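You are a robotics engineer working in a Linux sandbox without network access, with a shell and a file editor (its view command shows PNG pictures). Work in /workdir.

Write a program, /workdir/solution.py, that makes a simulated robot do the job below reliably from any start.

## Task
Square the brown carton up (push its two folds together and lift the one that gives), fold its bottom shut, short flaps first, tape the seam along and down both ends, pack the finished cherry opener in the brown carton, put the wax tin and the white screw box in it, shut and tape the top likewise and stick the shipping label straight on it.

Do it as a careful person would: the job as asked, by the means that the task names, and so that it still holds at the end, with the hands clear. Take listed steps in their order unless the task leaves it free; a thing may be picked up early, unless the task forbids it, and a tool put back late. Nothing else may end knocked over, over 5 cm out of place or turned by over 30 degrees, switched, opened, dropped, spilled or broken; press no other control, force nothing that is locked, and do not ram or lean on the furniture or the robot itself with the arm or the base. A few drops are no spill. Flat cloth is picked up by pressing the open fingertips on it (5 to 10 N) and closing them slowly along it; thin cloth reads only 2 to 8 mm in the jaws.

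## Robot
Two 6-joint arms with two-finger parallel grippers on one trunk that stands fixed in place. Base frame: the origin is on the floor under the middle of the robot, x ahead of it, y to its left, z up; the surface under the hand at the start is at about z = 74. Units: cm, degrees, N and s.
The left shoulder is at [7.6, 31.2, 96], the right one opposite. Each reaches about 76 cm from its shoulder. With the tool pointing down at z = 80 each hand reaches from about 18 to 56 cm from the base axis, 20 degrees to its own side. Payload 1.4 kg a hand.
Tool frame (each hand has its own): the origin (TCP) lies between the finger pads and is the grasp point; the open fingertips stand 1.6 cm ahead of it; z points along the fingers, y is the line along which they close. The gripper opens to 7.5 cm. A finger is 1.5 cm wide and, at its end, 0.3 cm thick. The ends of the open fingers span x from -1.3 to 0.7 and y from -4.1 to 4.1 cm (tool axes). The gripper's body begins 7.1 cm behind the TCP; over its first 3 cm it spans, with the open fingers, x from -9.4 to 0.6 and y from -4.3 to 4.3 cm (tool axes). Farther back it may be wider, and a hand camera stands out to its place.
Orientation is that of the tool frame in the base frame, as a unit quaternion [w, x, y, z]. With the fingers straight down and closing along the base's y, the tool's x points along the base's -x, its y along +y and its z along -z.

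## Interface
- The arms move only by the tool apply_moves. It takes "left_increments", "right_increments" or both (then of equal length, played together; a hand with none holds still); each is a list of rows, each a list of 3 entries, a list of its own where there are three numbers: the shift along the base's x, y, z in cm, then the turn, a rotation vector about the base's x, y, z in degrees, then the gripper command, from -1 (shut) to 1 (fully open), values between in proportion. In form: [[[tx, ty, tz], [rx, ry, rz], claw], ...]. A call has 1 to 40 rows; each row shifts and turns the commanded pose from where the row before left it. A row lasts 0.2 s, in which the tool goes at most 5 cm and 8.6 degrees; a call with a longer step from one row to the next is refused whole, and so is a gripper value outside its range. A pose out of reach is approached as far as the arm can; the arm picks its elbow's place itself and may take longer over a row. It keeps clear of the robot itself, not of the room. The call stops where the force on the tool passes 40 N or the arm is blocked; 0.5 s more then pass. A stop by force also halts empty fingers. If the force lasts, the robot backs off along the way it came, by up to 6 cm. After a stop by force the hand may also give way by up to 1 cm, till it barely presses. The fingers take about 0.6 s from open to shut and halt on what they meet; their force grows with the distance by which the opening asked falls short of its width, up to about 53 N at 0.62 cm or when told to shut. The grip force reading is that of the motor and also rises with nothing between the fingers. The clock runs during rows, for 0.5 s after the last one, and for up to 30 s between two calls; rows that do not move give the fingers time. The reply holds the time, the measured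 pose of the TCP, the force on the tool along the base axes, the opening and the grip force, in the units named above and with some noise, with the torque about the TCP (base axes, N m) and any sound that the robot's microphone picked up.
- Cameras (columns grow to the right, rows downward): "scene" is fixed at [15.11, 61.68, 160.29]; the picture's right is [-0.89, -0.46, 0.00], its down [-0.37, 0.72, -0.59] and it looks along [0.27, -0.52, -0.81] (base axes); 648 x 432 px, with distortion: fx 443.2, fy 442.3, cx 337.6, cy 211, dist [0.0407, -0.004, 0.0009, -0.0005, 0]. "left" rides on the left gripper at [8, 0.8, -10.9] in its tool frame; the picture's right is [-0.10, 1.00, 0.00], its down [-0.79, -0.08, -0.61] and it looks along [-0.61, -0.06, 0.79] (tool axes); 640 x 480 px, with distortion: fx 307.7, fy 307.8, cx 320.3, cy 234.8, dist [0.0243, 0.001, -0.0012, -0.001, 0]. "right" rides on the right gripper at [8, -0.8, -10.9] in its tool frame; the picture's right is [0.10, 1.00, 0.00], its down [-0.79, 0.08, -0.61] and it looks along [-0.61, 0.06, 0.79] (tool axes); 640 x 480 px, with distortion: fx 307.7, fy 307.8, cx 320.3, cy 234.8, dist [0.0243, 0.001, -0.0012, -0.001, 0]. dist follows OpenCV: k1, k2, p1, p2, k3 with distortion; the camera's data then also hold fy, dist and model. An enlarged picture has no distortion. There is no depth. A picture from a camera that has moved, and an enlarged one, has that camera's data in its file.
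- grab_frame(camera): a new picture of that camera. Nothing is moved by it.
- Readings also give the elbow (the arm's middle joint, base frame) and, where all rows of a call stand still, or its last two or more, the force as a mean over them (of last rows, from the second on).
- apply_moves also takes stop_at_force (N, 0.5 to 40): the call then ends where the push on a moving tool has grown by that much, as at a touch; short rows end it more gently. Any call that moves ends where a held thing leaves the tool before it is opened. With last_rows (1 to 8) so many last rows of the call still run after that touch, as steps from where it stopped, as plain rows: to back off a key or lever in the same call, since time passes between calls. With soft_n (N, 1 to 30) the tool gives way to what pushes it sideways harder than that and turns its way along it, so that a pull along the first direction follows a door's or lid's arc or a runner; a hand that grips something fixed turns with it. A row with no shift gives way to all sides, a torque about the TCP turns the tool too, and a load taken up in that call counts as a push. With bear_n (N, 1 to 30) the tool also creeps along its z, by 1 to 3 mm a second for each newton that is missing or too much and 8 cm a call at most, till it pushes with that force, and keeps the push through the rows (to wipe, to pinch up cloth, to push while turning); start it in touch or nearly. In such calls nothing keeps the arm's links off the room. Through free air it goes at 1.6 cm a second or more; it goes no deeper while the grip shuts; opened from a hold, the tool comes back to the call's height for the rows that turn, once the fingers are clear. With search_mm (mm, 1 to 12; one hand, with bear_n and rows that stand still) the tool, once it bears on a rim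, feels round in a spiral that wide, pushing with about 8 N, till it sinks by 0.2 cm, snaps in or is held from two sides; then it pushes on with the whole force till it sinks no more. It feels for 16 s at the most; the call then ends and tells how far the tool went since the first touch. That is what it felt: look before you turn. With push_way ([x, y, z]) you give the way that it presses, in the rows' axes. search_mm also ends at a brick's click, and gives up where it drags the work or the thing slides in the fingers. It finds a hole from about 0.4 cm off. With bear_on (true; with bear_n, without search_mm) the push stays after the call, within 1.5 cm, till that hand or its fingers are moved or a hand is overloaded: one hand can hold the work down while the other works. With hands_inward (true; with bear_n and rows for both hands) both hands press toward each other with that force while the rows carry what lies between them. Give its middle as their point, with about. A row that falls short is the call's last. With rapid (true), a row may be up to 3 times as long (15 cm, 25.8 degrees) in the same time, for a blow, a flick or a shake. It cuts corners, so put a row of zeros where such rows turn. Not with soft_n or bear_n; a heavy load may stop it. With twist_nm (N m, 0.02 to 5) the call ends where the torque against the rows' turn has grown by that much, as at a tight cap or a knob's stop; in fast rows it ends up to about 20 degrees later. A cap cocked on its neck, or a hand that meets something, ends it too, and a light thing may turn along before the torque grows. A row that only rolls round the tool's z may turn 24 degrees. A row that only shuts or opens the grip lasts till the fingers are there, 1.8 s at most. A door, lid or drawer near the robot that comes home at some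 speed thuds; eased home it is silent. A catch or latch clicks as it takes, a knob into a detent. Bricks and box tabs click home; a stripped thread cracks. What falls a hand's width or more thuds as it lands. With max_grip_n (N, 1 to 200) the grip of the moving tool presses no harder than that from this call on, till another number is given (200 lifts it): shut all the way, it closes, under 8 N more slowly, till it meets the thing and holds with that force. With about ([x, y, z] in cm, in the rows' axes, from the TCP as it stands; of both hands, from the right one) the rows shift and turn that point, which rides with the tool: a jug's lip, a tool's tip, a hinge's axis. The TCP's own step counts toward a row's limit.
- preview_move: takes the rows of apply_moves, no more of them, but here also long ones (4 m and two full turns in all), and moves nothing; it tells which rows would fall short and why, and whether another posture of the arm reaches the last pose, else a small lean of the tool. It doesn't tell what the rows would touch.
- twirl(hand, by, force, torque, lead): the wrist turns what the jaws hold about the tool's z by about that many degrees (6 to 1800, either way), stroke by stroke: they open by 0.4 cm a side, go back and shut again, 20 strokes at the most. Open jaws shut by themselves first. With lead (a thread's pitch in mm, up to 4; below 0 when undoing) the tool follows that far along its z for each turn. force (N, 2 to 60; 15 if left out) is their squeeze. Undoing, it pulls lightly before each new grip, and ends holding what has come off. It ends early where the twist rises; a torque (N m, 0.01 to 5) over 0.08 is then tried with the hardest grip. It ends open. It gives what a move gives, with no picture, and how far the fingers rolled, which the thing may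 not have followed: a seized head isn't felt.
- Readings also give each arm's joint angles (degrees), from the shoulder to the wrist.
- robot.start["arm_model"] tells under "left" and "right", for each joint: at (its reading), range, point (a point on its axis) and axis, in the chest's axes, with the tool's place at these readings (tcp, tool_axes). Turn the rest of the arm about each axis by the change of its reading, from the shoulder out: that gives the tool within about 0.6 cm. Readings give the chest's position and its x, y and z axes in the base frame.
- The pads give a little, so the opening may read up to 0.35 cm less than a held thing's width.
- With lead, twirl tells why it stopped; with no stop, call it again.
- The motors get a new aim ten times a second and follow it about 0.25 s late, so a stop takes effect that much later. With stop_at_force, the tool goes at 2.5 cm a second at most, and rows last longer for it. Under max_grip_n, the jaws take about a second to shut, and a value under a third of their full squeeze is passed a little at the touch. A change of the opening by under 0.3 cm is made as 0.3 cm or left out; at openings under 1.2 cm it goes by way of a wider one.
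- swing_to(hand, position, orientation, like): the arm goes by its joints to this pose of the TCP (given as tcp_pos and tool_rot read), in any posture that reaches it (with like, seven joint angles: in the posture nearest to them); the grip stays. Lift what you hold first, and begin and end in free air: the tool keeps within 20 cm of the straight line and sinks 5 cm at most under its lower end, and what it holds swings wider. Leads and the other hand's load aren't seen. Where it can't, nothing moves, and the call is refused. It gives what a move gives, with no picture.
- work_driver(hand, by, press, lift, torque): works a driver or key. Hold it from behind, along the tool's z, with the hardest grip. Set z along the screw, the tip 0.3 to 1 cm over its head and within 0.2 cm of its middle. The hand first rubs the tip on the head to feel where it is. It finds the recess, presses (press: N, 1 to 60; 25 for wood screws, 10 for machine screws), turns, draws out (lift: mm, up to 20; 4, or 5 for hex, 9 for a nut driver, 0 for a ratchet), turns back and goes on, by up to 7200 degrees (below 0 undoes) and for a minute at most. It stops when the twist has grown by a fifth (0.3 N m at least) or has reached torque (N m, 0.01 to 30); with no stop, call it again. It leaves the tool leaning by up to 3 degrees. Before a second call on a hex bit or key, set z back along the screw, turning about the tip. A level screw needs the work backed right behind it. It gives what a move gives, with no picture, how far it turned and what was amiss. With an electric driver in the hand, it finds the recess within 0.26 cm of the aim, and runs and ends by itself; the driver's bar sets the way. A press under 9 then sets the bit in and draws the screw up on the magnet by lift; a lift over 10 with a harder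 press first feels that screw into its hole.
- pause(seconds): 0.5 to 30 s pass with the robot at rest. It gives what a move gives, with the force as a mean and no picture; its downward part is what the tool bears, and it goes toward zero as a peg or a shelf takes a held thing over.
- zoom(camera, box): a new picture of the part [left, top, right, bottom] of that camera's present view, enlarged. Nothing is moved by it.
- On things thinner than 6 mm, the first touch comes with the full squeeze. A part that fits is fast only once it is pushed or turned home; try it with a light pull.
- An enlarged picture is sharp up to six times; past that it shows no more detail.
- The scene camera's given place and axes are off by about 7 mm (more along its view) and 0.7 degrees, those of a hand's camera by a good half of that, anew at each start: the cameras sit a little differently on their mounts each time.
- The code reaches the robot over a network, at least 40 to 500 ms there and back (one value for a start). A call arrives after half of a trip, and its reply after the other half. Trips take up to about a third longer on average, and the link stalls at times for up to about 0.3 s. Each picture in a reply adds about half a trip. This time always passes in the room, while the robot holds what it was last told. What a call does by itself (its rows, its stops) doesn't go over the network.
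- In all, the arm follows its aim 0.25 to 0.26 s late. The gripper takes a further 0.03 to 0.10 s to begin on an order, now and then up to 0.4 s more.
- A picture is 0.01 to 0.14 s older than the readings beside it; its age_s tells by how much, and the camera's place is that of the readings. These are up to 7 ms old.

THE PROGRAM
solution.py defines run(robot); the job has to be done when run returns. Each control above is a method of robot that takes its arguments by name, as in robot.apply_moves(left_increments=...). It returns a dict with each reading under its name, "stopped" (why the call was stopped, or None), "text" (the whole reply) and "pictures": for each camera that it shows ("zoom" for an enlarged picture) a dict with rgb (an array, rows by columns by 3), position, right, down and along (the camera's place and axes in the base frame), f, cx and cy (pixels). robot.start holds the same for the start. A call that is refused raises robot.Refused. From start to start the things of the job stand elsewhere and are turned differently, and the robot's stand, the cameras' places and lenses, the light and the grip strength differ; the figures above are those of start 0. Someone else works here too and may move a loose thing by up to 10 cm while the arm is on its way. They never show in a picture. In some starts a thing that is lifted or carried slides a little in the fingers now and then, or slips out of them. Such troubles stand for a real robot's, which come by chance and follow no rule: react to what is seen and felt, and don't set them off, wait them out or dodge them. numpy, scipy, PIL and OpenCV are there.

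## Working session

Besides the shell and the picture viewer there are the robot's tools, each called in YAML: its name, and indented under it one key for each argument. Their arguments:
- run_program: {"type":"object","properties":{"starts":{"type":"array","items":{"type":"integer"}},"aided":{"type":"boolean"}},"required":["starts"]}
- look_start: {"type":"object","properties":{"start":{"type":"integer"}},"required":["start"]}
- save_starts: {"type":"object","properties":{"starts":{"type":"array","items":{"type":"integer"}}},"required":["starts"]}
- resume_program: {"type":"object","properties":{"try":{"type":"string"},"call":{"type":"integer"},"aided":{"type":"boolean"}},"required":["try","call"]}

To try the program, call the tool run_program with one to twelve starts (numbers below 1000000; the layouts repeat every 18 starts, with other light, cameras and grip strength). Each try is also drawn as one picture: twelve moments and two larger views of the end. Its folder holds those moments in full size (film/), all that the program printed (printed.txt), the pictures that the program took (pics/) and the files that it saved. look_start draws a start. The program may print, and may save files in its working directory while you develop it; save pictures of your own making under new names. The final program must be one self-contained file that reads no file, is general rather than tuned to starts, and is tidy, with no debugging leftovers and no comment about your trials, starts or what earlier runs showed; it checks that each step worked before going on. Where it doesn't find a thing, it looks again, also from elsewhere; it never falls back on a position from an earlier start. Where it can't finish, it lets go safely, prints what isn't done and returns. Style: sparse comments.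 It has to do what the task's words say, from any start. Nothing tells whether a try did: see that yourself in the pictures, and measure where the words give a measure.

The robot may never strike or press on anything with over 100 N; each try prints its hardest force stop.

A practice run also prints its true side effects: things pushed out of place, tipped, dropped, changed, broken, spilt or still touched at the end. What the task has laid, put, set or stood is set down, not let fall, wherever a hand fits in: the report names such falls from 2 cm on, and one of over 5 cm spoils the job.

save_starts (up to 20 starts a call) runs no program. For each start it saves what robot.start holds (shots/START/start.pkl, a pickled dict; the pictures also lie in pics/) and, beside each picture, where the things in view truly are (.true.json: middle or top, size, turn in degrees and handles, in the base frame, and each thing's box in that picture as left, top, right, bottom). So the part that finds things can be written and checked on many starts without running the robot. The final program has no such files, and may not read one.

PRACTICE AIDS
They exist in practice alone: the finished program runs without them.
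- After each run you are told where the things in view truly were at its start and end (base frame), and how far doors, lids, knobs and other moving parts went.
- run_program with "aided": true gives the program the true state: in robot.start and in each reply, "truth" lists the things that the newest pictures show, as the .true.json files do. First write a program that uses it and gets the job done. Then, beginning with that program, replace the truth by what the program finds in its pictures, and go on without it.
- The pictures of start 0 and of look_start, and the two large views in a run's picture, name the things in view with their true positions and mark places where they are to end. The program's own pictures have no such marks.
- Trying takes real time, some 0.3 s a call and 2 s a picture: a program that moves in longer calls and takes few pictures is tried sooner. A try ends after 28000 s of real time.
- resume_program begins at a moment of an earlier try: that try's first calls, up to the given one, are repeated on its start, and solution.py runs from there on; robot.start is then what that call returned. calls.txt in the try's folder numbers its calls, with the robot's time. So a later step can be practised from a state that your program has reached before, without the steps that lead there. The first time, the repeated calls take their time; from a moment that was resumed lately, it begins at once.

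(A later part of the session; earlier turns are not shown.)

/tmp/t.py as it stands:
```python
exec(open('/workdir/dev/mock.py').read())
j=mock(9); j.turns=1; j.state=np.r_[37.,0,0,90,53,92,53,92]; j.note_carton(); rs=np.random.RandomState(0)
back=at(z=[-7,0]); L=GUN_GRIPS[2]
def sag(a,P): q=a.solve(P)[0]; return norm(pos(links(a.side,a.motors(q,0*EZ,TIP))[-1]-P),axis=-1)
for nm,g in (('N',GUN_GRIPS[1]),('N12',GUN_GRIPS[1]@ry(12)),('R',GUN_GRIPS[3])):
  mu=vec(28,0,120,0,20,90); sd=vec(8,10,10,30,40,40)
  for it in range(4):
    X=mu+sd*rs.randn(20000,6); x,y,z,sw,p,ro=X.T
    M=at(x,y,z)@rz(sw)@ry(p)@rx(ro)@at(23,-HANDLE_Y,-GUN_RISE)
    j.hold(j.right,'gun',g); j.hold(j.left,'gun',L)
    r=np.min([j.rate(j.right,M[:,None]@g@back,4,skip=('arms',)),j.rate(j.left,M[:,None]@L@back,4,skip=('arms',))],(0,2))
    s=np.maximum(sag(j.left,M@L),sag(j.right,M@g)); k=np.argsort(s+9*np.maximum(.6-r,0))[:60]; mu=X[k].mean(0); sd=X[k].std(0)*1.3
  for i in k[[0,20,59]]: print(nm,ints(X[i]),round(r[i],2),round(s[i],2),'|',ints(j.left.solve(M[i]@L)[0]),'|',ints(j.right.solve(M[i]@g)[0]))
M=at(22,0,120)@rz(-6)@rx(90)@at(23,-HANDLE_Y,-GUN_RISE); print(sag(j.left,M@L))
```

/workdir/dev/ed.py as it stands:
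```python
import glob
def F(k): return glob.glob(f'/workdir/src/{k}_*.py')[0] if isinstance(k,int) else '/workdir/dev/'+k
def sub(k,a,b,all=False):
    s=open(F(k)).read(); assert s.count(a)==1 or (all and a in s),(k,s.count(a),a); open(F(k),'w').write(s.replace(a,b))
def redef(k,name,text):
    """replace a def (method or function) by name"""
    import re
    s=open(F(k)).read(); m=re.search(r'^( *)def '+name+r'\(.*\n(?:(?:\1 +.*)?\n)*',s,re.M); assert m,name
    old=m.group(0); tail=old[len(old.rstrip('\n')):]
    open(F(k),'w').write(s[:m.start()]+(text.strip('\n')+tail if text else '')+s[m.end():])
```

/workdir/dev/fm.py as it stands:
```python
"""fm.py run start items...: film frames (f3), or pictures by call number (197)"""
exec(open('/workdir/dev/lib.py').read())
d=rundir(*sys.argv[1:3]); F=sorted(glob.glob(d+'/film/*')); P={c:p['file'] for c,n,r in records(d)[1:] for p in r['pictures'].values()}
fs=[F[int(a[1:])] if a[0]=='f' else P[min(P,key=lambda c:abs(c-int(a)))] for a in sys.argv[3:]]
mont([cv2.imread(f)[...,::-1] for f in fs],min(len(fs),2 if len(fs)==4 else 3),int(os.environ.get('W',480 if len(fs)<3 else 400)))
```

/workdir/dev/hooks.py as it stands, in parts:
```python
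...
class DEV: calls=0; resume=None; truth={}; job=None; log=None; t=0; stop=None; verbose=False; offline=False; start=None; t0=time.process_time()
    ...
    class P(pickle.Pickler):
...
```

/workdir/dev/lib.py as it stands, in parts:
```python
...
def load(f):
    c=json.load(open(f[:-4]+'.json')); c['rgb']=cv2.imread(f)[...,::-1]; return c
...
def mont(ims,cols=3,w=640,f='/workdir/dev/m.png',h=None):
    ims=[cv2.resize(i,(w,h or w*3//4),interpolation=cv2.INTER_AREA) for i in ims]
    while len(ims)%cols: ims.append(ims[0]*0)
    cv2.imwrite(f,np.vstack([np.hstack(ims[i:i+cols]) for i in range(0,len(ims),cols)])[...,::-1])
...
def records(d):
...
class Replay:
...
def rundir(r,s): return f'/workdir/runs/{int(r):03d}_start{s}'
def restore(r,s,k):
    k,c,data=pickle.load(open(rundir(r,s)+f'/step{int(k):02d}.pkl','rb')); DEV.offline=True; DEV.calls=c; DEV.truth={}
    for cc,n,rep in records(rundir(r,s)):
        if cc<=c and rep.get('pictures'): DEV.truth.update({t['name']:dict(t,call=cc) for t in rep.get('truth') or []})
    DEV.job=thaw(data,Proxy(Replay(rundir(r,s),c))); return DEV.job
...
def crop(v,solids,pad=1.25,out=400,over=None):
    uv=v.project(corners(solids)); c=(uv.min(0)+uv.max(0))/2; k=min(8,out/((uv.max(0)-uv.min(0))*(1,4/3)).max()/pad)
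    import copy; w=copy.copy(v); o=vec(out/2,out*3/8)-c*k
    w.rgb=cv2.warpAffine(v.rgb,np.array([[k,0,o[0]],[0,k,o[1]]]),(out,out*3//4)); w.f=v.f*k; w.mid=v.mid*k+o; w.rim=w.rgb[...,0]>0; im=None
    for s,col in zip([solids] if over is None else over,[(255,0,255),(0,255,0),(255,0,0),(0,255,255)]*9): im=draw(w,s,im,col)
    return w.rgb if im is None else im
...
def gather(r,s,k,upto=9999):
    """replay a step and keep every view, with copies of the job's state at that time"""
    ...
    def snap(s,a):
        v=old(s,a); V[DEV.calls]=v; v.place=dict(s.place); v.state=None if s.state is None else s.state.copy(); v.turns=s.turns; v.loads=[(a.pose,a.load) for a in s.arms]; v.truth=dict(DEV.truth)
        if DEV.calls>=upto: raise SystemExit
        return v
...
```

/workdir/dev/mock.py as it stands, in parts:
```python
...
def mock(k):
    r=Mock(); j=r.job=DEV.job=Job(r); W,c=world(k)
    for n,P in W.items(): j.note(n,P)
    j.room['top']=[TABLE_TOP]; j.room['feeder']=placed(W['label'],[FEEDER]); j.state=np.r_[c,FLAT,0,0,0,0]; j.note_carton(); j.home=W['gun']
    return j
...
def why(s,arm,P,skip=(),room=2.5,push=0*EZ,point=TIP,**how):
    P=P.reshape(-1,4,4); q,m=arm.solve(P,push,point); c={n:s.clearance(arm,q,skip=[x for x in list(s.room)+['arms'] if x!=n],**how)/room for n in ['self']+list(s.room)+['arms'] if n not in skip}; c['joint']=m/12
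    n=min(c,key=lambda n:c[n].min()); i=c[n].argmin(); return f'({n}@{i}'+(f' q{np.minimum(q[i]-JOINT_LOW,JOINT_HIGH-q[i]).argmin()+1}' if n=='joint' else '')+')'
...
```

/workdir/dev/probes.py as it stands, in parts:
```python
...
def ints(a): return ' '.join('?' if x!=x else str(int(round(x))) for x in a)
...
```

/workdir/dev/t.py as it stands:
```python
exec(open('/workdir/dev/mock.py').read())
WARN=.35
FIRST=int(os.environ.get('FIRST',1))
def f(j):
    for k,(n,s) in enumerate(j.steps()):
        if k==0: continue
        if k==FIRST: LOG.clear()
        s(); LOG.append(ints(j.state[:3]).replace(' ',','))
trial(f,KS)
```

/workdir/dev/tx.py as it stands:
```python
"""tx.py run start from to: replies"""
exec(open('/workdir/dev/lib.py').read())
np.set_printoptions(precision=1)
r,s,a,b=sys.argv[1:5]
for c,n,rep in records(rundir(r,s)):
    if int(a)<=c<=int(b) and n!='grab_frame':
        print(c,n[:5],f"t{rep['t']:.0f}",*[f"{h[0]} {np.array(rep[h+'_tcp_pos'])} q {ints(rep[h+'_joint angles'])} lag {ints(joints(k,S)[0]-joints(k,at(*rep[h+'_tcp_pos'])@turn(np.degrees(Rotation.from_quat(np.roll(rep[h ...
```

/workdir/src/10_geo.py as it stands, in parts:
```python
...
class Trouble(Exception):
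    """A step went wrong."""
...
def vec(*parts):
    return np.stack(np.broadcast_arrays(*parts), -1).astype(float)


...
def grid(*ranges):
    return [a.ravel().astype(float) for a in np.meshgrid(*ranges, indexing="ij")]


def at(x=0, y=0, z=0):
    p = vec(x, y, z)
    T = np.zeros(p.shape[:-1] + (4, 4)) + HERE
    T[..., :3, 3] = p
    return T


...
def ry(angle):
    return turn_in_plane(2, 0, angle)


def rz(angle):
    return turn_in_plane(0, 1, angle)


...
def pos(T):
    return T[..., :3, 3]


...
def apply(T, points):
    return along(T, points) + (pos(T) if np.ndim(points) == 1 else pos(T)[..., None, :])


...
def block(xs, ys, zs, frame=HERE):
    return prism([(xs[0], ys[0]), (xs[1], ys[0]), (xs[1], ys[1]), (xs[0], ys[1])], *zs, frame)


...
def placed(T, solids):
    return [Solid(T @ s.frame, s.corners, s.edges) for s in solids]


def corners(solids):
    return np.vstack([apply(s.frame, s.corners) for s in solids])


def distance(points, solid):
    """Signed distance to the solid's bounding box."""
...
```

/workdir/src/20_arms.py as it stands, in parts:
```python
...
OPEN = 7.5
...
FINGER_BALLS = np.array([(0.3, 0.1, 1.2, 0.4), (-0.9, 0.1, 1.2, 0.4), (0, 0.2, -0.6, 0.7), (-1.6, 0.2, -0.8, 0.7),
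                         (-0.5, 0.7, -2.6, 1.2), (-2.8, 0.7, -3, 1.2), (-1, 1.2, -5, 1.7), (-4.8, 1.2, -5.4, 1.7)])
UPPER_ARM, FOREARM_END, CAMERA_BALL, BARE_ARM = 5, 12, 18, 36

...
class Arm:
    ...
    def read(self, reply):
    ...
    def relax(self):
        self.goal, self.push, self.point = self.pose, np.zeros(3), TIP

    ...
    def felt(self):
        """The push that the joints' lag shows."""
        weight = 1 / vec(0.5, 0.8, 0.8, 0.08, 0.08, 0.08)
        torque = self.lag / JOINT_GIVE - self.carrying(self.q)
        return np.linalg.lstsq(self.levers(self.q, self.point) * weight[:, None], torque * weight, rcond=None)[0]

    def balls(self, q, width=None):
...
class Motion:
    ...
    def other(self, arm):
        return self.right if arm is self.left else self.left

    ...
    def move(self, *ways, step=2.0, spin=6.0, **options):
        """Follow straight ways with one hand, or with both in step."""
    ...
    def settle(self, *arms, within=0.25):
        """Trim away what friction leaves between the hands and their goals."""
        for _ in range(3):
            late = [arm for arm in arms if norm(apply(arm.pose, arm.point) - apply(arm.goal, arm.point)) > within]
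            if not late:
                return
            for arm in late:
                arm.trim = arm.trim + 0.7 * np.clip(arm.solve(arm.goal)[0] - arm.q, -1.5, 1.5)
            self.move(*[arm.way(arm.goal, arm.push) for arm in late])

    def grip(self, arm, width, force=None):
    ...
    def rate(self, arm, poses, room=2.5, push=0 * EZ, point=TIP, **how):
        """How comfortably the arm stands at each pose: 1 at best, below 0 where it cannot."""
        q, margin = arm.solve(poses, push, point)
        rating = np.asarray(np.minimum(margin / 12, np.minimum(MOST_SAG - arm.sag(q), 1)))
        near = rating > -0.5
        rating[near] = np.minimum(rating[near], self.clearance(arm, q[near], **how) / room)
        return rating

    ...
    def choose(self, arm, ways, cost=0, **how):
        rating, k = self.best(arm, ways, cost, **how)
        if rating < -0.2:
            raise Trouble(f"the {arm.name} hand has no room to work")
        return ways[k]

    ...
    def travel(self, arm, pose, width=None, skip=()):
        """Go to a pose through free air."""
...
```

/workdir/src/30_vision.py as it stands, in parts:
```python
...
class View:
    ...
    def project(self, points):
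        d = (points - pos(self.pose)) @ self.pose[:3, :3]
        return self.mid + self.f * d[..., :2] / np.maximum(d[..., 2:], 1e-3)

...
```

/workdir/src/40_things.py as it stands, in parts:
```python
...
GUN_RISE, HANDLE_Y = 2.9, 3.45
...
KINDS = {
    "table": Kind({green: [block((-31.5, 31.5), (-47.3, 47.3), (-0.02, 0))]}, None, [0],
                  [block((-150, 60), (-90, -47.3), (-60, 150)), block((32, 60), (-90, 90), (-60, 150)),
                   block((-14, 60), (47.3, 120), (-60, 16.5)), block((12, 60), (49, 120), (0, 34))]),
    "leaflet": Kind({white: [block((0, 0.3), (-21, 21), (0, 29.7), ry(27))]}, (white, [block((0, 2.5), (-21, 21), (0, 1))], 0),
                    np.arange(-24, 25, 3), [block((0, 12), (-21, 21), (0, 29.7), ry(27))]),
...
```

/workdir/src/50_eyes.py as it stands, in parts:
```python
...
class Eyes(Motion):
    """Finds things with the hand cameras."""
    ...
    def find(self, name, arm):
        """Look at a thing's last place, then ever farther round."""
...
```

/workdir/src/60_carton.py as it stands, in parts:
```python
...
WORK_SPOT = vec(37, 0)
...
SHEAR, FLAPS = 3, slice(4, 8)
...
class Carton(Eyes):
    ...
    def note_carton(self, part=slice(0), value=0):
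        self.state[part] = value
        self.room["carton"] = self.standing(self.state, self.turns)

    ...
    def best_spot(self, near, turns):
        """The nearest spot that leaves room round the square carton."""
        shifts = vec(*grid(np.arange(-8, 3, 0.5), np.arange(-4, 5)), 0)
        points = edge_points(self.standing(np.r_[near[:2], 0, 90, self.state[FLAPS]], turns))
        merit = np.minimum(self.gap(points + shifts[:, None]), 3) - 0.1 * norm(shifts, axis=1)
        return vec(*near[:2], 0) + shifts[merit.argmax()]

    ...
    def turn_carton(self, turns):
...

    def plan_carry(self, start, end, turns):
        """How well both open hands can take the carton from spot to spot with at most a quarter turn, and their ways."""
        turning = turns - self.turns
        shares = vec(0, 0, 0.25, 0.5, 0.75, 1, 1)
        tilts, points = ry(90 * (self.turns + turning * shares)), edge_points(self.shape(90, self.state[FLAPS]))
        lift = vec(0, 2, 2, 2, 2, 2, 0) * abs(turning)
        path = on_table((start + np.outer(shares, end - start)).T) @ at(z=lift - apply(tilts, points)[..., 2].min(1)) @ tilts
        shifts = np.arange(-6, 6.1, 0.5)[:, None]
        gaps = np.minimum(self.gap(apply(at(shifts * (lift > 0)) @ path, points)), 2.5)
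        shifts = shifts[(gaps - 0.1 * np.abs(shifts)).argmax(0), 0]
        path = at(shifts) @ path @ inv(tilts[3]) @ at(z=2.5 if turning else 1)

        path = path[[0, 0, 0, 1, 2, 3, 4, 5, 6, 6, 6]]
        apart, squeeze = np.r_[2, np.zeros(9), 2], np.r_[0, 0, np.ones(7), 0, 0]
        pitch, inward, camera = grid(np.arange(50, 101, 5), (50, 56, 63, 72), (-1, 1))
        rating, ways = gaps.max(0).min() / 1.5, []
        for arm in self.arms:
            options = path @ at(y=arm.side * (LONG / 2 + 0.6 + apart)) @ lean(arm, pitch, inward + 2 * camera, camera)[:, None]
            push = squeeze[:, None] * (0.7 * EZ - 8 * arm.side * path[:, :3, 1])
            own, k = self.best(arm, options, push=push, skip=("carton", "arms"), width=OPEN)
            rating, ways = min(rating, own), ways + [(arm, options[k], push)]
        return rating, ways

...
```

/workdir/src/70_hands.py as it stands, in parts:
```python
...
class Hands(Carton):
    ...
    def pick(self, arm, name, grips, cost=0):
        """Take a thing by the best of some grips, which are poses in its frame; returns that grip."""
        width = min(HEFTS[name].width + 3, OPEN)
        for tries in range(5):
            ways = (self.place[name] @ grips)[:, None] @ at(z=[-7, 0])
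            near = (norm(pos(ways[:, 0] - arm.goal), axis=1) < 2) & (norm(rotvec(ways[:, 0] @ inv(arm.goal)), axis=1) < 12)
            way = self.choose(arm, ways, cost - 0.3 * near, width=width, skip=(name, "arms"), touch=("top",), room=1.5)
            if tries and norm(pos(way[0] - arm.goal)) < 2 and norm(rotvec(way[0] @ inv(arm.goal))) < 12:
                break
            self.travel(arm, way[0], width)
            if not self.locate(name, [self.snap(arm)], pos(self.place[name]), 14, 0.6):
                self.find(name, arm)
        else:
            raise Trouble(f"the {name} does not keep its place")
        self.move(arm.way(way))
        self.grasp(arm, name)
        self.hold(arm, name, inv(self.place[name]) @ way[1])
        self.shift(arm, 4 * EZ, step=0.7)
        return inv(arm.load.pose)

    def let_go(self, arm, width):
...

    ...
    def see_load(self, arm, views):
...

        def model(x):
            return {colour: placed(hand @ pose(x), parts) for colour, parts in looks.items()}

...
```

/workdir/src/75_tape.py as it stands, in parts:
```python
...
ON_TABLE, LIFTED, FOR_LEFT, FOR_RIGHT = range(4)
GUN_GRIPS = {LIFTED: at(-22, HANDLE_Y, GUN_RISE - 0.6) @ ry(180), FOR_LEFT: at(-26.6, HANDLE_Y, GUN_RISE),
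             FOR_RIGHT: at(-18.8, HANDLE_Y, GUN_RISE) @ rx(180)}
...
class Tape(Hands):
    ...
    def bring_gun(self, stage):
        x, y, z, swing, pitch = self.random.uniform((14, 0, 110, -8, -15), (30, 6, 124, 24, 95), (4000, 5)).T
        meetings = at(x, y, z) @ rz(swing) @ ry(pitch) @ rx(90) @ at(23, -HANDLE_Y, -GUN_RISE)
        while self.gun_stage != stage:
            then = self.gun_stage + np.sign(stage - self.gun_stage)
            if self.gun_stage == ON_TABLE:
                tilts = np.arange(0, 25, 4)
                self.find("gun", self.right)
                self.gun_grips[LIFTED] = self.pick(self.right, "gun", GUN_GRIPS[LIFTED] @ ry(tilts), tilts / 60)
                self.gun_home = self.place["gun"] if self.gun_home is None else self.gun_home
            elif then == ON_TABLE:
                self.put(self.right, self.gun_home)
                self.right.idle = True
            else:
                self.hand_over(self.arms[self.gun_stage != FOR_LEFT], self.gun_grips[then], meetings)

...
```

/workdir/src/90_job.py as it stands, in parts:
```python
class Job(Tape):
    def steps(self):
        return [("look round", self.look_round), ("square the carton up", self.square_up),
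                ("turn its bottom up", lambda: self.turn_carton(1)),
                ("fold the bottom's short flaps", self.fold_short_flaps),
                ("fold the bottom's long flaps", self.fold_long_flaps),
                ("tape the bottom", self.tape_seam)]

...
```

View /workdir/dev/m.png

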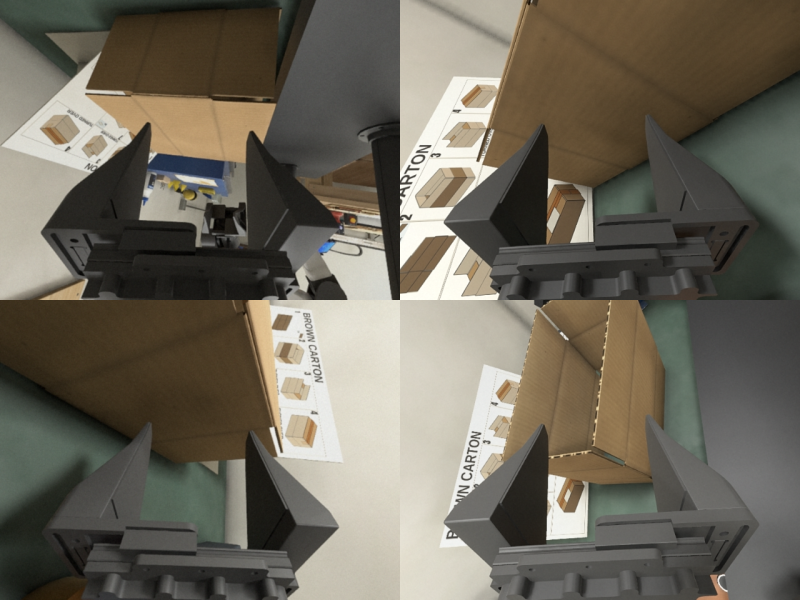

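```bash
cd /workdir && dev/py dev/tx.py 59 1 81 89 r; cat > dev/c1.py <<'E'
exec(open('/workdir/dev/lib.py').read())
j=restore(59,1,2)
for c,n,r in records(rundir(59,1)):
    if c in (82,85,86,87,88):
        j.right.sent=None; j.right.read(r); C,R=j.right.balls(j.right.q,7.5)
        for nm,S in (('old',j.room['gun']),('new',placed(j.place['gun'],KINDS['gun'].bulk))):
            D=np.array([distance(C,s)-R for s in S]); i,k=np.unravel_index(D.argmin(),D.shape); print(c,nm,D.min().round(1),i,k,C[k],R[k])
print(pos(j.place['gun']))
E
dev/py dev/c1.py
```

```text
81 apply t174 r [ 24.3 -25.9 101.7] q -5 -31 0 121 76 56 -78 lag -1 0 0 0 0 0 F -1 0 -1 o7.5 g0 |  
82 apply t180 r [ 31.  -20.9  86.9] q -19 24 0 153 -17 16 48 lag 0 3 2 3 -2 2 F 0 -2 9 o7.41 g0 |  
85 apply t181 r [ 30.7 -20.7  86.7] q -19 24 0 154 -20 16 49 lag 0 3 2 7 -3 1 F 1 -4 12 o7.38 g0 |  
86 apply t182 r [ 30.6 -20.7  86.6] q -19 24 0 154 -21 16 50 lag 1 4 2 9 -4 1 F 1 -6 16 o7.35 g0 |  
87 apply t183 r [ 30.6 -20.8  86.4] q -19 25 0 154 -20 16 49 lag 1 4 2 9 -5 2 F 1 -6 24 o7.32 g0 |  
88 apply t192 r [ 34.8 -16.6  89.9] q -5 44 0 104 86 36 83 lag 1 1 0 -1 1 1 F -2 -2 4 o7.5 g0 |  
89 apply t194 r [ 35.1 -18.4  89.5] q -9 46 0 102 87 38 80 lag 0 0 0 0 0 0 F -2 0 0 o7.5 g0 |  
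82 old 1.4 4 17 [ 31.  -31.5  83.6] 2.8
82 new 1.4 4 17 [ 31.  -31.5  83.6] 2.8
85 old 1.1 4 17 [ 30.8 -31.3  83.3] 2.8
85 new 1.1 4 17 [ 30.8 -31.3  83.3] 2.8
86 old 1.1 4 17 [ 30.7 -31.3  83.3] 2.8
86 new 1.1 4 17 [ 30.7 -31.3  83.3] 2.8
87 old 0.9 4 17 [ 30.6 -31.3  83.1] 2.8
87 new 0.9 4 17 [ 30.6 -31.3  83.1] 2.8
88 old 4.3 1 11 [ 41.6 -33.4  88. ] 4.5
88 new 4.3 1 11 [ 41.6 -33.4  88. ] 4.5
[ 44.4 -39.9  74. ]
```

```bash
cd /workdir && cat > dev/c1.py <<'E'
exec(open('/workdir/dev/lib.py').read())
j=restore(59,1,2)
for c,n,r in records(rundir(59,1)):
    if c in (82,87):
        j.right.sent=None; j.right.read(r); P=j.right.pose; print(c,'down in tool',-P[2,:3],'extent to roll top',P[2,3]-79.3, 'roll c in tool',apply(inv(P)@j.place['gun'],vec(-10.6,5.95,5.3)))
j,V=gather(69,1,5,312)
ims=[]
for c in (211,224,225,257,269,301):
    if c not in V: continue
    v=V[c]; k=int(v.arm is j.left); P=v.loads[k][0]
    body=placed(P,[block((-9.4,0.6),(-4.3,4.3),(-10.1,-7.1))])
    ims.append(crop(v,placed(P,[block((-9.5,1.5),(-5.75,5.75),(-16,0))]),1.0,440,over=[body]))
mont(ims,3,440)
E
dev/py dev/c1.py
```

```text
82 down in tool [-0.4 -0.9  0.3] extent to roll top 6.93222862851033 roll c in tool [-12.4  -5.1 -10.4]
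87 down in tool [-0.4 -0.9  0.3] extent to roll top 6.5097504272549 roll c in tool [-12.5  -4.4 -10.6]Traceback (most recent call last):
  File "/workdir/dev/c1.py", line 6, in <module>
    j,V=gather(69,1,5,312)
        ~~~~~~^^^^^^^^^^^^
  File "<string>", line 73, in gather
  File "/workdir/src/90_job.py", line 15, in work
    self.attempt(k, steps[k][1])
    ~~~~~~~~~~~~^^^^^^^^^^^^^^^^
  File "hooks.py", line 54, in attempt
  File "/workdir/src/90_job.py", line 23, in attempt
    return step()
  File "/workdir/src/75_tape.py", line 74, in tape_seam
    self.bring_gun(stage)
    ~~~~~~~~~~~~~~^^^^^^^
  File "/workdir/src/75_tape.py", line 44, in bring_gun
    self.hand_over(self.arms[self.gun_stage != FOR_LEFT], self.gun_grips[then], meetings)
    ~~~~~~~~~~~~~~^^^^^^^^^^^^^^^^^^^^^^^^^^^^^^^^^^^^^^^^^^^^^^^^^^^^^^^^^^^^^^^^^^^^^^^
  File "/workdir/src/70_hands.py", line 98, in hand_over
    self.see_load(giver, [self.snap(taker)])
                          ~~~~~~~~~^^^^^^^
  File "<string>", line 69, in snap
  File "/workdir/src/50_eyes.py", line 21, in snap
    view = View(self.robot.grab_frame(camera=arm.name)["pictures"][arm.name], arm.cast)
                ~~~~~~~~~~~~~~~~~~~~~~~~~~~~~~~~~~~~~~~~~~~~~~~~~~^^^^^^^^^^
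KeyError: 'right'
```

View /workdir/dev/m.png

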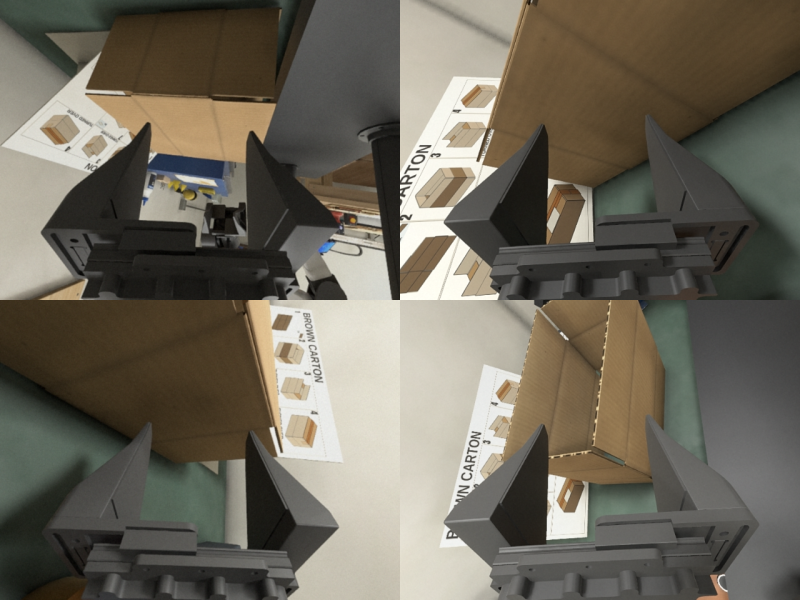

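```bash
cd /workdir && cat >> dev/lib.py <<'E'
def view_at(j,r,s,call):
    """the view taken at a call, with the job's arms set as they stood"""
    for c,n,rep in records(rundir(r,s)):
        if c>call: break
        if rep.get('pictures') and rep.get('truth'): DEV.truth.update({t['name']:dict(t,call=c) for t in rep['truth']})
        if 'sent' in rep:
            for a,S in zip(j.arms,rep['sent']): a.sent=None if rep['stopped'] else S; a.read(rep); a.relax()
        last=rep
    DEV.calls=call
    if not last.get('pictures'): return
    n,p=next(iter(last['pictures'].items()))
    class R:
        def grab_frame(s,camera): return dict(pictures={n:dict(p,rgb=cv2.imread(p['file'])[...,::-1])})
    keep=j.robot; j.robot=R(); v=Eyes.snap(j,getattr(j,n)); j.robot=keep; return v
def shots(r,s,a=0,b=9999): return [(c,next(iter(rep['pictures']))[0]) for c,n,rep in records(rundir(r,s))[1:] if a<=c<=b and rep['pictures'] and 'scene' not in rep['pictures']]
E
cat > dev/c1.py <<'E'
exec(open('/workdir/dev/lib.py').read())
j=restore(69,1,5)
print(shots(69,1,205))
ims=[]
for c,_ in shots(69,1,205):
    v=view_at(j,69,1,c); P=j.other(v.arm).pose
    body=placed(P,[block((-9.4,0.6),(-4.3,4.3),(-10.1,-7.1))])
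    uv=v.project(corners(body))
    if ((uv>0)&(uv<v.size)).all(1).mean()>.6: ims.append(crop(v,placed(P,[block((-9.5,1.5),(-5.75,5.75),(-16,0))]),1.0,440,over=[body])); print(c)
mont(ims[:6],3,440)
E
dev/py dev/c1.py
```

```text
[(211, 'l'), (221, 'r'), (223, 'r'), (225, 'r'), (257, 'r'), (266, 'l'), (268, 'l'), (270, 'l'), (301, 'l'), (311, 'r')]
223
225
257
268
270
301
```

View /workdir/dev/m.png

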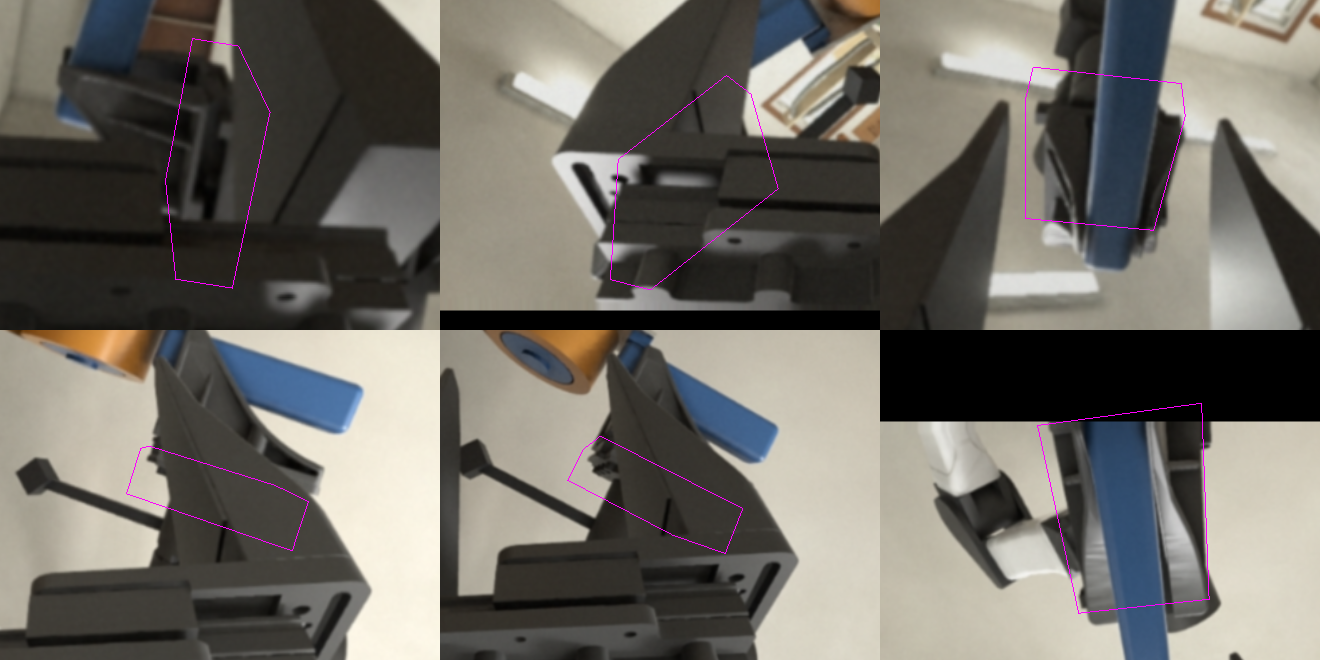

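```bash
cd /workdir && cat > /tmp/e.py <<'E'
exec(open('/workdir/dev/ed.py').read())
sub(20,"""(-0.5, 0.7, -2.6, 1.2), (-2.8, 0.7, -3, 1.2), (-1, 1.2, -5, 1.7), (-4.8, 1.2, -5.4, 1.7)])""",
"""(-0.5, 0.7, -2.6, 1.2), (-2.8, 0.7, -3, 1.2), (-1, 1.2, -5, 1.7), (-4.8, 1.2, -5.4, 1.7),
                         (-8, 1.4, -6.8, 1.7)])""")
sub(20,"5, 12, 18, 36","5, 12, 18, 38")
sub(20,"""            for arm in late:
""","""            for arm in late:
                if norm(arm.felt() - arm.push) > 11:
                    raise Trouble(f"the {arm.name} hand meets something")
""")
sub(30,"""    model(x)
    return x, np.sum(good & (np.abs(gap - slope @ step) < 0.7 * reach)) / max(clear.sum(), 12)""",
"""    size = norm(np.ptp(corners(sum(model(x).values(), [])), axis=0))
    return x, np.sum(good & (np.abs(gap - slope @ step) < 0.7 * reach)) / max(clear.sum(), 2 * size)""")
E
python3 /tmp/e.py; cat > dev/c1.py <<'E'
exec(open('/workdir/dev/mock.py').read())
for k in range(18):
    j=mock(k); j.turns=1; j.note_carton(slice(8),(*j.best_spot(WORK_SPOT,1),90,52,92,52,92)); a=j.right; out=[]
    for rev in (0,180):
        x,z,t=grid(np.arange(-23.5,-17.4,.5),(-.6,0),np.arange(-36,37,4))
        G=at(x,HANDLE_Y,GUN_RISE+z)@ry(180+t)@rz(rev)
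        W=(j.place['gun']@G)[:,None]@at(z=[-4,0])
        j.room['gun']=j.room['gun'][-4:]
        r=j.rate(a,W,width=5.2,skip=('arms',),touch=('top',),room=1.5).min(1)
        i=np.argmax(r-np.abs(t)/200-z/5); out.append(f'{r[i]:.1f} x{x[i]} z{z[i]} t{t[i]:.0f}'+why(j,a,W[i],width=5.2,skip=('arms',),touch=('top',),room=1.5))
    print(k,ints(pos(j.place['gun'])[:2]),*out)
E
dev/py dev/c1.py
```

```text
0 60 -50 0.8 x-23.0 z0.0 t8(table@1) -0.7 x-23.0 z-0.6 t-16(table@0)
1 45 -40 -0.1 x-20.0 z0.0 t12(gun@1) -0.6 x-23.0 z-0.6 t0(self@1)
2 60 -40 1.0 x-23.5 z-0.6 t0(table@0) -1.7 x-23.5 z-0.6 t-32(table@0)
3 45 -50 0.3 x-20.5 z0.0 t8(gun@1) -0.6 x-17.5 z-0.6 t8(table@1)
4 50 -50 0.3 x-20.5 z-0.6 t0(table@0) -0.5 x-19.0 z-0.6 t0(table@1)
5 60 -35 1.0 x-23.5 z-0.6 t0(table@0) -2.7 x-23.5 z-0.6 t-32(joint@1 q6)
6 55 -40 1.0 x-23.5 z-0.6 t0(table@0) -1.1 x-23.5 z-0.6 t-28(table@0)
7 50 -45 0.8 x-23.0 z0.0 t8(table@1) -0.5 x-23.5 z-0.6 t0(table@1)
8 45 -40 -0.1 x-20.0 z0.0 t12(gun@1) -0.6 x-23.0 z-0.6 t0(self@1)
9 55 -35 1.0 x-23.5 z-0.6 t0(table@1) -2.0 x-23.5 z-0.6 t-36(table@0)
10 50 -50 0.3 x-20.5 z-0.6 t0(table@0) -0.5 x-19.0 z-0.6 t0(table@1)
11 60 -45 0.9 x-23.5 z-0.6 t4(table@1) -1.0 x-23.5 z-0.6 t-32(table@0)
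12 50 -40 0.7 x-21.0 z0.0 t0(self@1) -0.7 x-23.5 z-0.6 t-12(table@0)
13 55 -50 0.6 x-21.5 z0.0 t4(table@1) -0.5 x-23.5 z-0.6 t0(table@0)
14 55 -45 0.8 x-23.0 z-0.6 t4(table@1) -0.7 x-23.5 z-0.6 t-12(table@0)
15 60 -35 1.0 x-23.5 z-0.6 t0(table@0) -2.7 x-23.5 z-0.6 t-32(joint@1 q6)
16 55 -40 1.0 x-23.5 z-0.6 t0(table@0) -1.1 x-23.5 z-0.6 t-28(table@0)
17 55 -45 0.8 x-23.0 z-0.6 t4(table@1) -0.7 x-23.5 z-0.6 t-12(table@0)
```

```bash
cd /workdir && cat > /tmp/e.py <<'E'
exec(open('/workdir/dev/ed.py').read())
sub(70,"""at(z=[-7, 0])
            near""","""at(z=[-6, 0])
            near""")
sub(70,"""width=width, skip=(name, "arms"), touch=("top",), room=1.5)""","""width=width, skip=("arms",), touch=("top", name), room=1.5)""")
redef(70,'put','''
    def put(self, arm, places, cost=0):
        """Set the load down on the table, at the best of some places."""
        ways = at(z=[4, 1, -0.2]) @ places[:, None] @ inv(arm.load.pose)
        way = self.choose(arm, ways, cost, skip=("arms",), touch=("top",), room=1.5)
        self.travel(arm, way[0])
        self.settle(arm)
        self.move(arm.way(way), step=0.7)
        self.let_go(arm, min(arm.opening + 2.5, OPEN))
        self.move(arm.way(arm.goal @ at(z=-6)))
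        arm.idle = True
''')
sub(75,"""                tilts = np.arange(0, 25, 4)
                self.find("gun", self.right)
                self.gun_grips[LIFTED] = self.pick(self.right, "gun", GUN_GRIPS[LIFTED] @ ry(tilts), tilts / 60)
                self.gun_home = self.place["gun"] if self.gun_home is None else self.gun_home
            elif then == ON_TABLE:
                self.put(self.right, self.gun_home)
                self.right.idle = True
""","""                ahead, up, tilt = grid((0, 0.5, 1, 1.5, 2), (0, 0.5, 1), (0, 4, 8, 12))
                self.gun_grips[LIFTED] = self.pick(self.right, "gun", at(ahead, 0, up) @ GUN_GRIPS[LIFTED] @ ry(tilt),
                                                   np.abs(ahead - 0.5) / 20 + up / 3 + tilt / 60)
                self.gun_home = self.place["gun"] if self.gun_home is None else self.gun_home
            elif then == ON_TABLE:
                x, y = grid((0, 1, 2), (-1, 0, 1))
                self.put(self.right, at(x, y) @ self.gun_home, np.hypot(x, y) / 5)
""")
sub(60,"""    def plan_carry(""","""    def turn_upright(self):
        self.sealed = True
        self.note_carton(FLAPS, 0)
        self.turn_carton(-1)

    def plan_carry(""")
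sub(90,"""                ("tape the bottom", self.tape_seam)]""","""                ("tape the bottom", self.tape_seam), ("turn the carton upright", self.turn_upright),
                ("fold the top's short flaps", self.fold_short_flaps),
                ("fold the top's long flaps", self.fold_long_flaps),
                ("tape the top", self.tape_seam)]""")
E
python3 /tmp/e.py; FIRST=1 dev/both dev/t.py | cut -c1-420
```

```text
0 37,-12,0 37,-2,0 34,0,0 37,-6,0 42,-2,5 | 816s cpu28
1 31,-1,0 carry0.2(joint@1 q3)(gun@10) carry0.2(self@0)(gun@0) 35,0,0 pick:r-0.1(gun@1) pick>r-0.1(self@1) grip>r-0.1(self@0) shift>r-0.1(self@0) carry0.2(self@10)(self@8) carry0.2(joint@7 q3)(gun@0) 37,6,0 | 744s cpu28
2 35,-6,0 37,-3,0 37,0,0 40,-6,0 42,4,0 | 786s cpu27
3 34,-11,0 carry0.1(joint@7 q4)(joint@7 q4) 34,-3,0 37,-2,0 37,0,0 carry0.1(joint@3 q4)(joint@3 q4) 37,-6,0 40,0,5 | 832s cpu30
4 42,-9,0 40,-6,0 37,-2,0 pick:r0.3(table@0) 31,-2,0 37,-6,0 42,-2,5 | 819s cpu28
5 37,-1,0 39,4,5 34,0,0 37,0,0 42,4,0 | 771s cpu24
6 35,-1,0 37,-3,0 37,0,0 37,-6,0 42,4,0 | 756s cpu25
7 32,-5,0 37,-3,0 37,0,0 carry-0.0(table@10)(top@0) 40,6,5 | 772s cpu27
8 32,-3,4 carry0.0(joint@2 q3)(self@0) 34,0,0 pick:r-0.1(gun@1) pick>r-0.1(self@1) grip>r-0.1(self@0) shift>r-0.1(self@0) carry0.1(joint@0 q4)(joint@3 q4) carry0.3(joint@7 q3)(gun@10) 36,0,0 pick:r0.3(gun@1) 38,6,5 | 762s cpu27
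9 35,0,0 39,4,5 carry0.2(joint@3 q4)(gun@0) 37,0,0 42,4,0 | 741s cpu25
10 pinch>r-0.1(self@0) pinch>r-0.2(self@2) 36,-16,-6 37,-4,0 pick:r0.3(table@0) 34,-2,0 40,-4,0 42,-2,5 | 788s cpu26
11 37,-7,0 37,0,0 37,-6,0 42,4,0 | 770s cpu23
12 42,0,0 40,3,0 37,0,0 carry0.2(joint@0 q4)(joint@3 q4) 42,4,0 | 766s cpu26
13 36,-14,-4 37,-6,0 37,-2,0 31,-2,0 42,-2,5 | 829s cpu27
14 35,-7,0 37,-6,0 37,0,0 40,-6,0 42,4,0 | 777s cpu27
15 37,0,0 39,4,5 34,0,0 42,4,0 | 763s cpu24
16 35,-1,0 37,-6,0 37,0,0 42,4,0 | 715s cpu23
17 43,-4,0 37,-6,0 37,0,0 40,-6,0 42,4,0 | 767s cpu28
```

```bash
cd /workdir && cat > /tmp/e.py <<'E'
exec(open('/workdir/dev/ed.py').read())
sub(90,"""                ("fold the top's short flaps",""","""                ("pack the opener", lambda: None), ("put the tin in", lambda: None), ("put the screw box in", lambda: None),
                ("fold the top's short flaps",""")
E
python3 /tmp/e.py; python3 dev/build.py from=63:14:5
```

```text
resume 063_start14 call 166
1681 lines
```

resume_program:
  try: "063_start14"
  call: 166
  aided: true

```text
start 14: the program ran to its end; ended at 747 s after 261 calls; force stops 0; side effects: none; picture: runs/070_start14/film.png
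truly, at the start (base frame, cm): brown carton middle [35.8, 0.5, 74.2], turned -96.0 degrees; finished cherry opener middle [40.0, 30.8, 76.0], turned 174.0 degrees; brown carton inside top [30.3, 1.1, 82.6], turned -96.0 degrees; wax tin middle [60.0, 28.8, 75.1], turned -141.0 degrees; white screw box middle [63.5, 18.6, 75.0], turned 111.0 degrees; shipping label middle [63.3, -39.1, 81.5], turned -77.0 degrees; brown carton back wall middle [34.0, -15.9, 75.1], turned to 178.0 degrees (shut 90.0, open 0.0); brown carton back bottom flap middle [23.8, -14.8, 75.1], turned to 0.0 degrees (shut 90.0, open 0.0); brown carton front bottom flap middle [25.6, 1.6, 74.2], turned to 0.0 degrees (shut 90.0, open 0.0); brown carton back top flap middle [44.1, -17.0, 75.1], turned to 0.0 degrees (shut 90.0, open 0.0); brown carton left wall middle [36.5, 7.2, 74.9], turned to 2.0 degrees (shut 90.0, open 0.0); brown carton front top flap middle [46.0, -0.6, 74.2], turned to 0.0 degrees (shut 90.0, open 0.0); brown carton left bottom flap middle [26.7, 8.3, 74.9], turned to 0.0 degrees (shut 90.0, open 0.0); brown carton left top flap middle [46.3, 6.1, 74.9], turned to 0.0 degrees (shut 90.0, open 0.0); wax rag middle [53.5, 59.3, 90.1], its own corners [[42.7, 69.8, 90.1], [42.8, 49.1, 90.1], [63.7, 49.1, 90.1], [63.6, 69.9, 90.1]], 100% lying open; blue tape gun middle [40.4, -42.6, 76.9], turned 10.0 degrees
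truly, at the end (base frame, cm): brown carton middle [29.5, -0.2, 88.4], turned -96.0 degrees; finished cherry opener middle [40.0, 30.8, 76.0], turned 174.0 degrees; brown carton inside top [37.9, -1.0, 93.9], turned -96.0 degrees; wax tin middle [60.0, 28.8, 75.1], turned -141.0 degrees; white screw box middle [63.5, 18.6, 75.0], turned 111.0 degrees; shipping label middle [63.3, -39.1, 81.5], turned -77.0 degrees; brown carton right bottom flap middle [37.0, -12.3, 93.6], turned to 96.6 degrees (shut 90.0, open 0.0); brown carton left bottom flap middle [38.8, 9.7, 93.6], turned to 96.7 degrees (shut 90.0, open 0.0); brown carton front bottom flap middle [33.7, -0.6, 94.4], turned to 90.4 degrees (shut 90.0, open 0.0); brown carton left wall middle [39.4, 13.8, 88.4], turned to 87.7 degrees (shut 90.0, open 0.0); brown carton right wall middle [36.4, -16.4, 88.4], turned to 87.7 degrees (shut 90.0, open 0.0); brown carton back bottom flap middle [42.1, -2.1, 94.4], turned to 90.4 degrees (shut 90.0, open 0.0); brown carton back wall middle [46.3, -2.5, 88.4], turned to 92.3 degrees (shut 90.0, open 0.0); brown carton left top flap middle [39.4, 13.8, 78.5], turned to 0.0 degrees (shut 90.0, open 0.0); brown carton right top flap middle [36.4, -16.4, 78.5], turned to -0.0 degrees (shut 90.0, open 0.0); brown carton front top flap middle [29.5, -0.2, 78.1], turned to 0.2 degrees (shut 90.0, open 0.0)
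truly, parts that move: brown carton back wall turns from 90 (shut) to 0 (open) degrees: 178 at the start, 90.6 to 178 on the way, 92.3 at the end; brown carton back bottom flap turns from 90 (shut) to 0 (open) degrees: 0 at the start, 0 to 90.5 on the way, 90.4 at the end; brown carton front bottom flap turns from 90 (shut) to 0 (open) degrees: 0 at the start, 0 to 90.6 on the way, 90.4 at the end; brown carton back top flap turns from 90 (shut) to 0 (open) degrees: 0 at the start, 0 to 2.2 on the way, 2.2 at the end; brown carton left wall turns from 90 (shut) to 0 (open) degrees: 2 at the start, 2 to 89.4 on the way, 87.7 at the end; brown carton front top flap turns from 90 (shut) to 0 (open) degrees: 0 at the start, -2.1 to 1.3 on the way, 0.2 at the end; brown carton left bottom flap turns from 90 (shut) to 0 (open) degrees: 0 at the start, 0 to 96.9 on the way, 96.7 at the end; brown carton left top flap turns from 90 (shut) to 0 (open) degrees: 0 at the start, 0 to 0 on the way, 0 at the end
```

```bash
cd /workdir && dev/pr - | cut -c1-200; dev/py dev/fm.py 70 14 f-1 f-3
```

```text
--- 070_start14
== 5 tape the bottom #166 t306 cpu0
#174 see k1 [37.5 -0.4 -2.2] 90 56 92 54 93 d [0.1 -0.2 0.1] m0.84/3 | e [0.5 0.1 -0.2] 89 53 97 53 97 tilt 90
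#174 tape _________ _________
#176 locate gun 0.2,-0.3,0
#184 load r [-0.6 0.4 -0.3] [0.3 1.5 -0.1] m1.01 roller [1.2 10.8 29.3] e [0.7 0.2 0.1]
#193 see k1 [37.2 -0.3 -1.7] 89 54 92 71 93 d [-0.3 0.1 0.5] m0.87/1 | e [0.2 0.2 0.3] 89 53 97 53 97 tilt 90
#197 load l [-0.2 -0.1 -1. ] [-0.2 -1.2 0.3] m0.60 roller [-0.2 18.4 4.4] e [-0. 0.7 -0.4]
#204 stopped in row 6 (left hand): the arm was blocked; the commanded pose rip, snap move<rips<<lambda><_
#204 strip left
#204 !! stopped in row 6 (left hand): the arm was blocked; the commanded pose is now the measured one move<rips<lay_strip<tape_seam
#212 see k1 [36.7 -0.5 -4.2] 88 52 92 53 93 d [-0.5 -0.1 -2.5] m0.98/1 | e [0.2 0.1 0.7] 88 54 97 54 97 tilt 90
#216 load l [-0.2 -0.1 -0.3] [0.4 -1.4 1. ] m0.54 roller [-0. 19.1 4. ] e [-0.1 0.4 -0.2]
#223 stopped in row 6 (left hand): the arm was blocked; the commanded pose rip, snap move<rips<<lambda><_
#223 strip left
#223 !! stopped in row 6 (left hand): the arm was blocked; the commanded pose is now the measured one move<rips<lay_strip<tape_seam
#231 see k1 [38. -0.3 -3.1] 88 53 92 53 93 d [1.3 0.1 1.1] m0.86/1 | e [0.2 0.1 0.6] 88 54 97 53 97 tilt 90
#235 load l [0.1 -0.3 0.2] [0.1 -0.6 0.4] m0.61 roller [-0.8 18.5 3.8] e [0.3 0.3 -0.2]
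#254 rip, rip move<rips<<lambda><_
#255 snap move<lay_strip<<lambda><_
#255 strip left RRRRRRRRR
#258 load l [0.4 -0.2 0.4] [-0.3 -0.5 0.2] m0.93 roller [-24.9 1.6 5.8] e [0.7 -0.4 -0.1]
#269 see k1 [38.3 -0.2 -3. ] 88 90 90 90 90 d [0.3 0.1 0.1] m0.89/1 | e [0.6 0.3 0.7] 88 90 97 90 ? tilt 90
#273 load r [-0.5 -0.2 0.2] [0.6 -2.7 -0.5] m0.64 roller [0.5 -19.3 4.7] e [0.5 -0.2 0. ]
#280 rip, rip move<rips<<lambda><_
#291 snap move<lay_strip<<lambda><_
#291 strip right R.RRRRRRRR
#294 load r [0.3 -0.2 -0.3] [0.1 -2.1 -0.2] m1.00 roller [-21.6 1.7 6.1] e [0.4 0.9 0.1]
#304 load l [0.3 -0.3 -0.4] [0. -1.8 0.3] m0.72 roller [-1. 5.9 22.4] e [0.8 0.9 0. ]
#326 see k1 [38.2 -0.1 -3.7] 89 90 90 90 90 d [-0.1 0. -0.6] m0.96/3 | e [0.4 0.3 0. ] 88 90 97 90 97 tilt 90
#326 tape TTTTTT___ TTTTTTTTT
#326 !! the seam is not taped all along tape_seam
#337 see k1 [38.2 -0.2 -3.5] 89 90 90 90 90 d [0.1 -0.1 0.2] m0.90/3 | e [0.4 0.2 0.2] 88 90 97 90 97 tilt 90
#337 tape TTTTTTTTT TTTTTT___
#339 locate gun 0.3,-0.3,0
#347 load r [-0.5 0.3 -0.3] [0.1 1.6 -0.2] m0.96 roller [2.1 11.3 24.3] e [0.7 0.2 -0.1]
#357 load l [-0. -0.5 -0.6] [-0.2 -2.2 0.9] m0.86 roller [-19.6 6.2 1.3] e [0.7 -0.2 -0. ]
#366 see k1 [38.6 -0.2 -2.4] 88 90 90 90 90 d [0.3 0. 1.1] m0.82/1 | e [0.7 0.2 1.3] 88 90 97 90 ? tilt 90
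#370 load r [-0.5 -0.1 0.6] [0.4 -2. -0.4] m0.65 roller [-0.1 -19.3 4.9] e [0.6 -0.1 0. ]
#388 snap move<lay_strip<<lambda><_
#388 strip right RRRRRRRRR
#391 load r [0.3 -0.3 -0.3] [0.1 -2.1 -0.2] m1.00 roller [-15.9 -0.9 5.3] e [0.3 1.1 0. ]
#401 load l [1.1 -0.2 -0.4] [0.1 -15.7 -0.2] m0.49 roller [1.2 8.3 29.5] e [2.8 -4. -0.2]
#424 see k1 [38.3 -0.2 -3.6] 89 90 90 90 90 d [-0.2 0. -1.2] m0.96/3 | e [0.4 0.2 0.1] 88 90 97 90 97 tilt 90
#424 tape TTTTTT___ TTTTTTTTT
#424 !! the seam is not taped all along tape_seam
Stopped: the seam is not taped all along. Not done: tape the bottom; turn the carton upright; pack the opener; put the tin in; put the screw box in; fold the top's short flaps; fold the top's long fla
```

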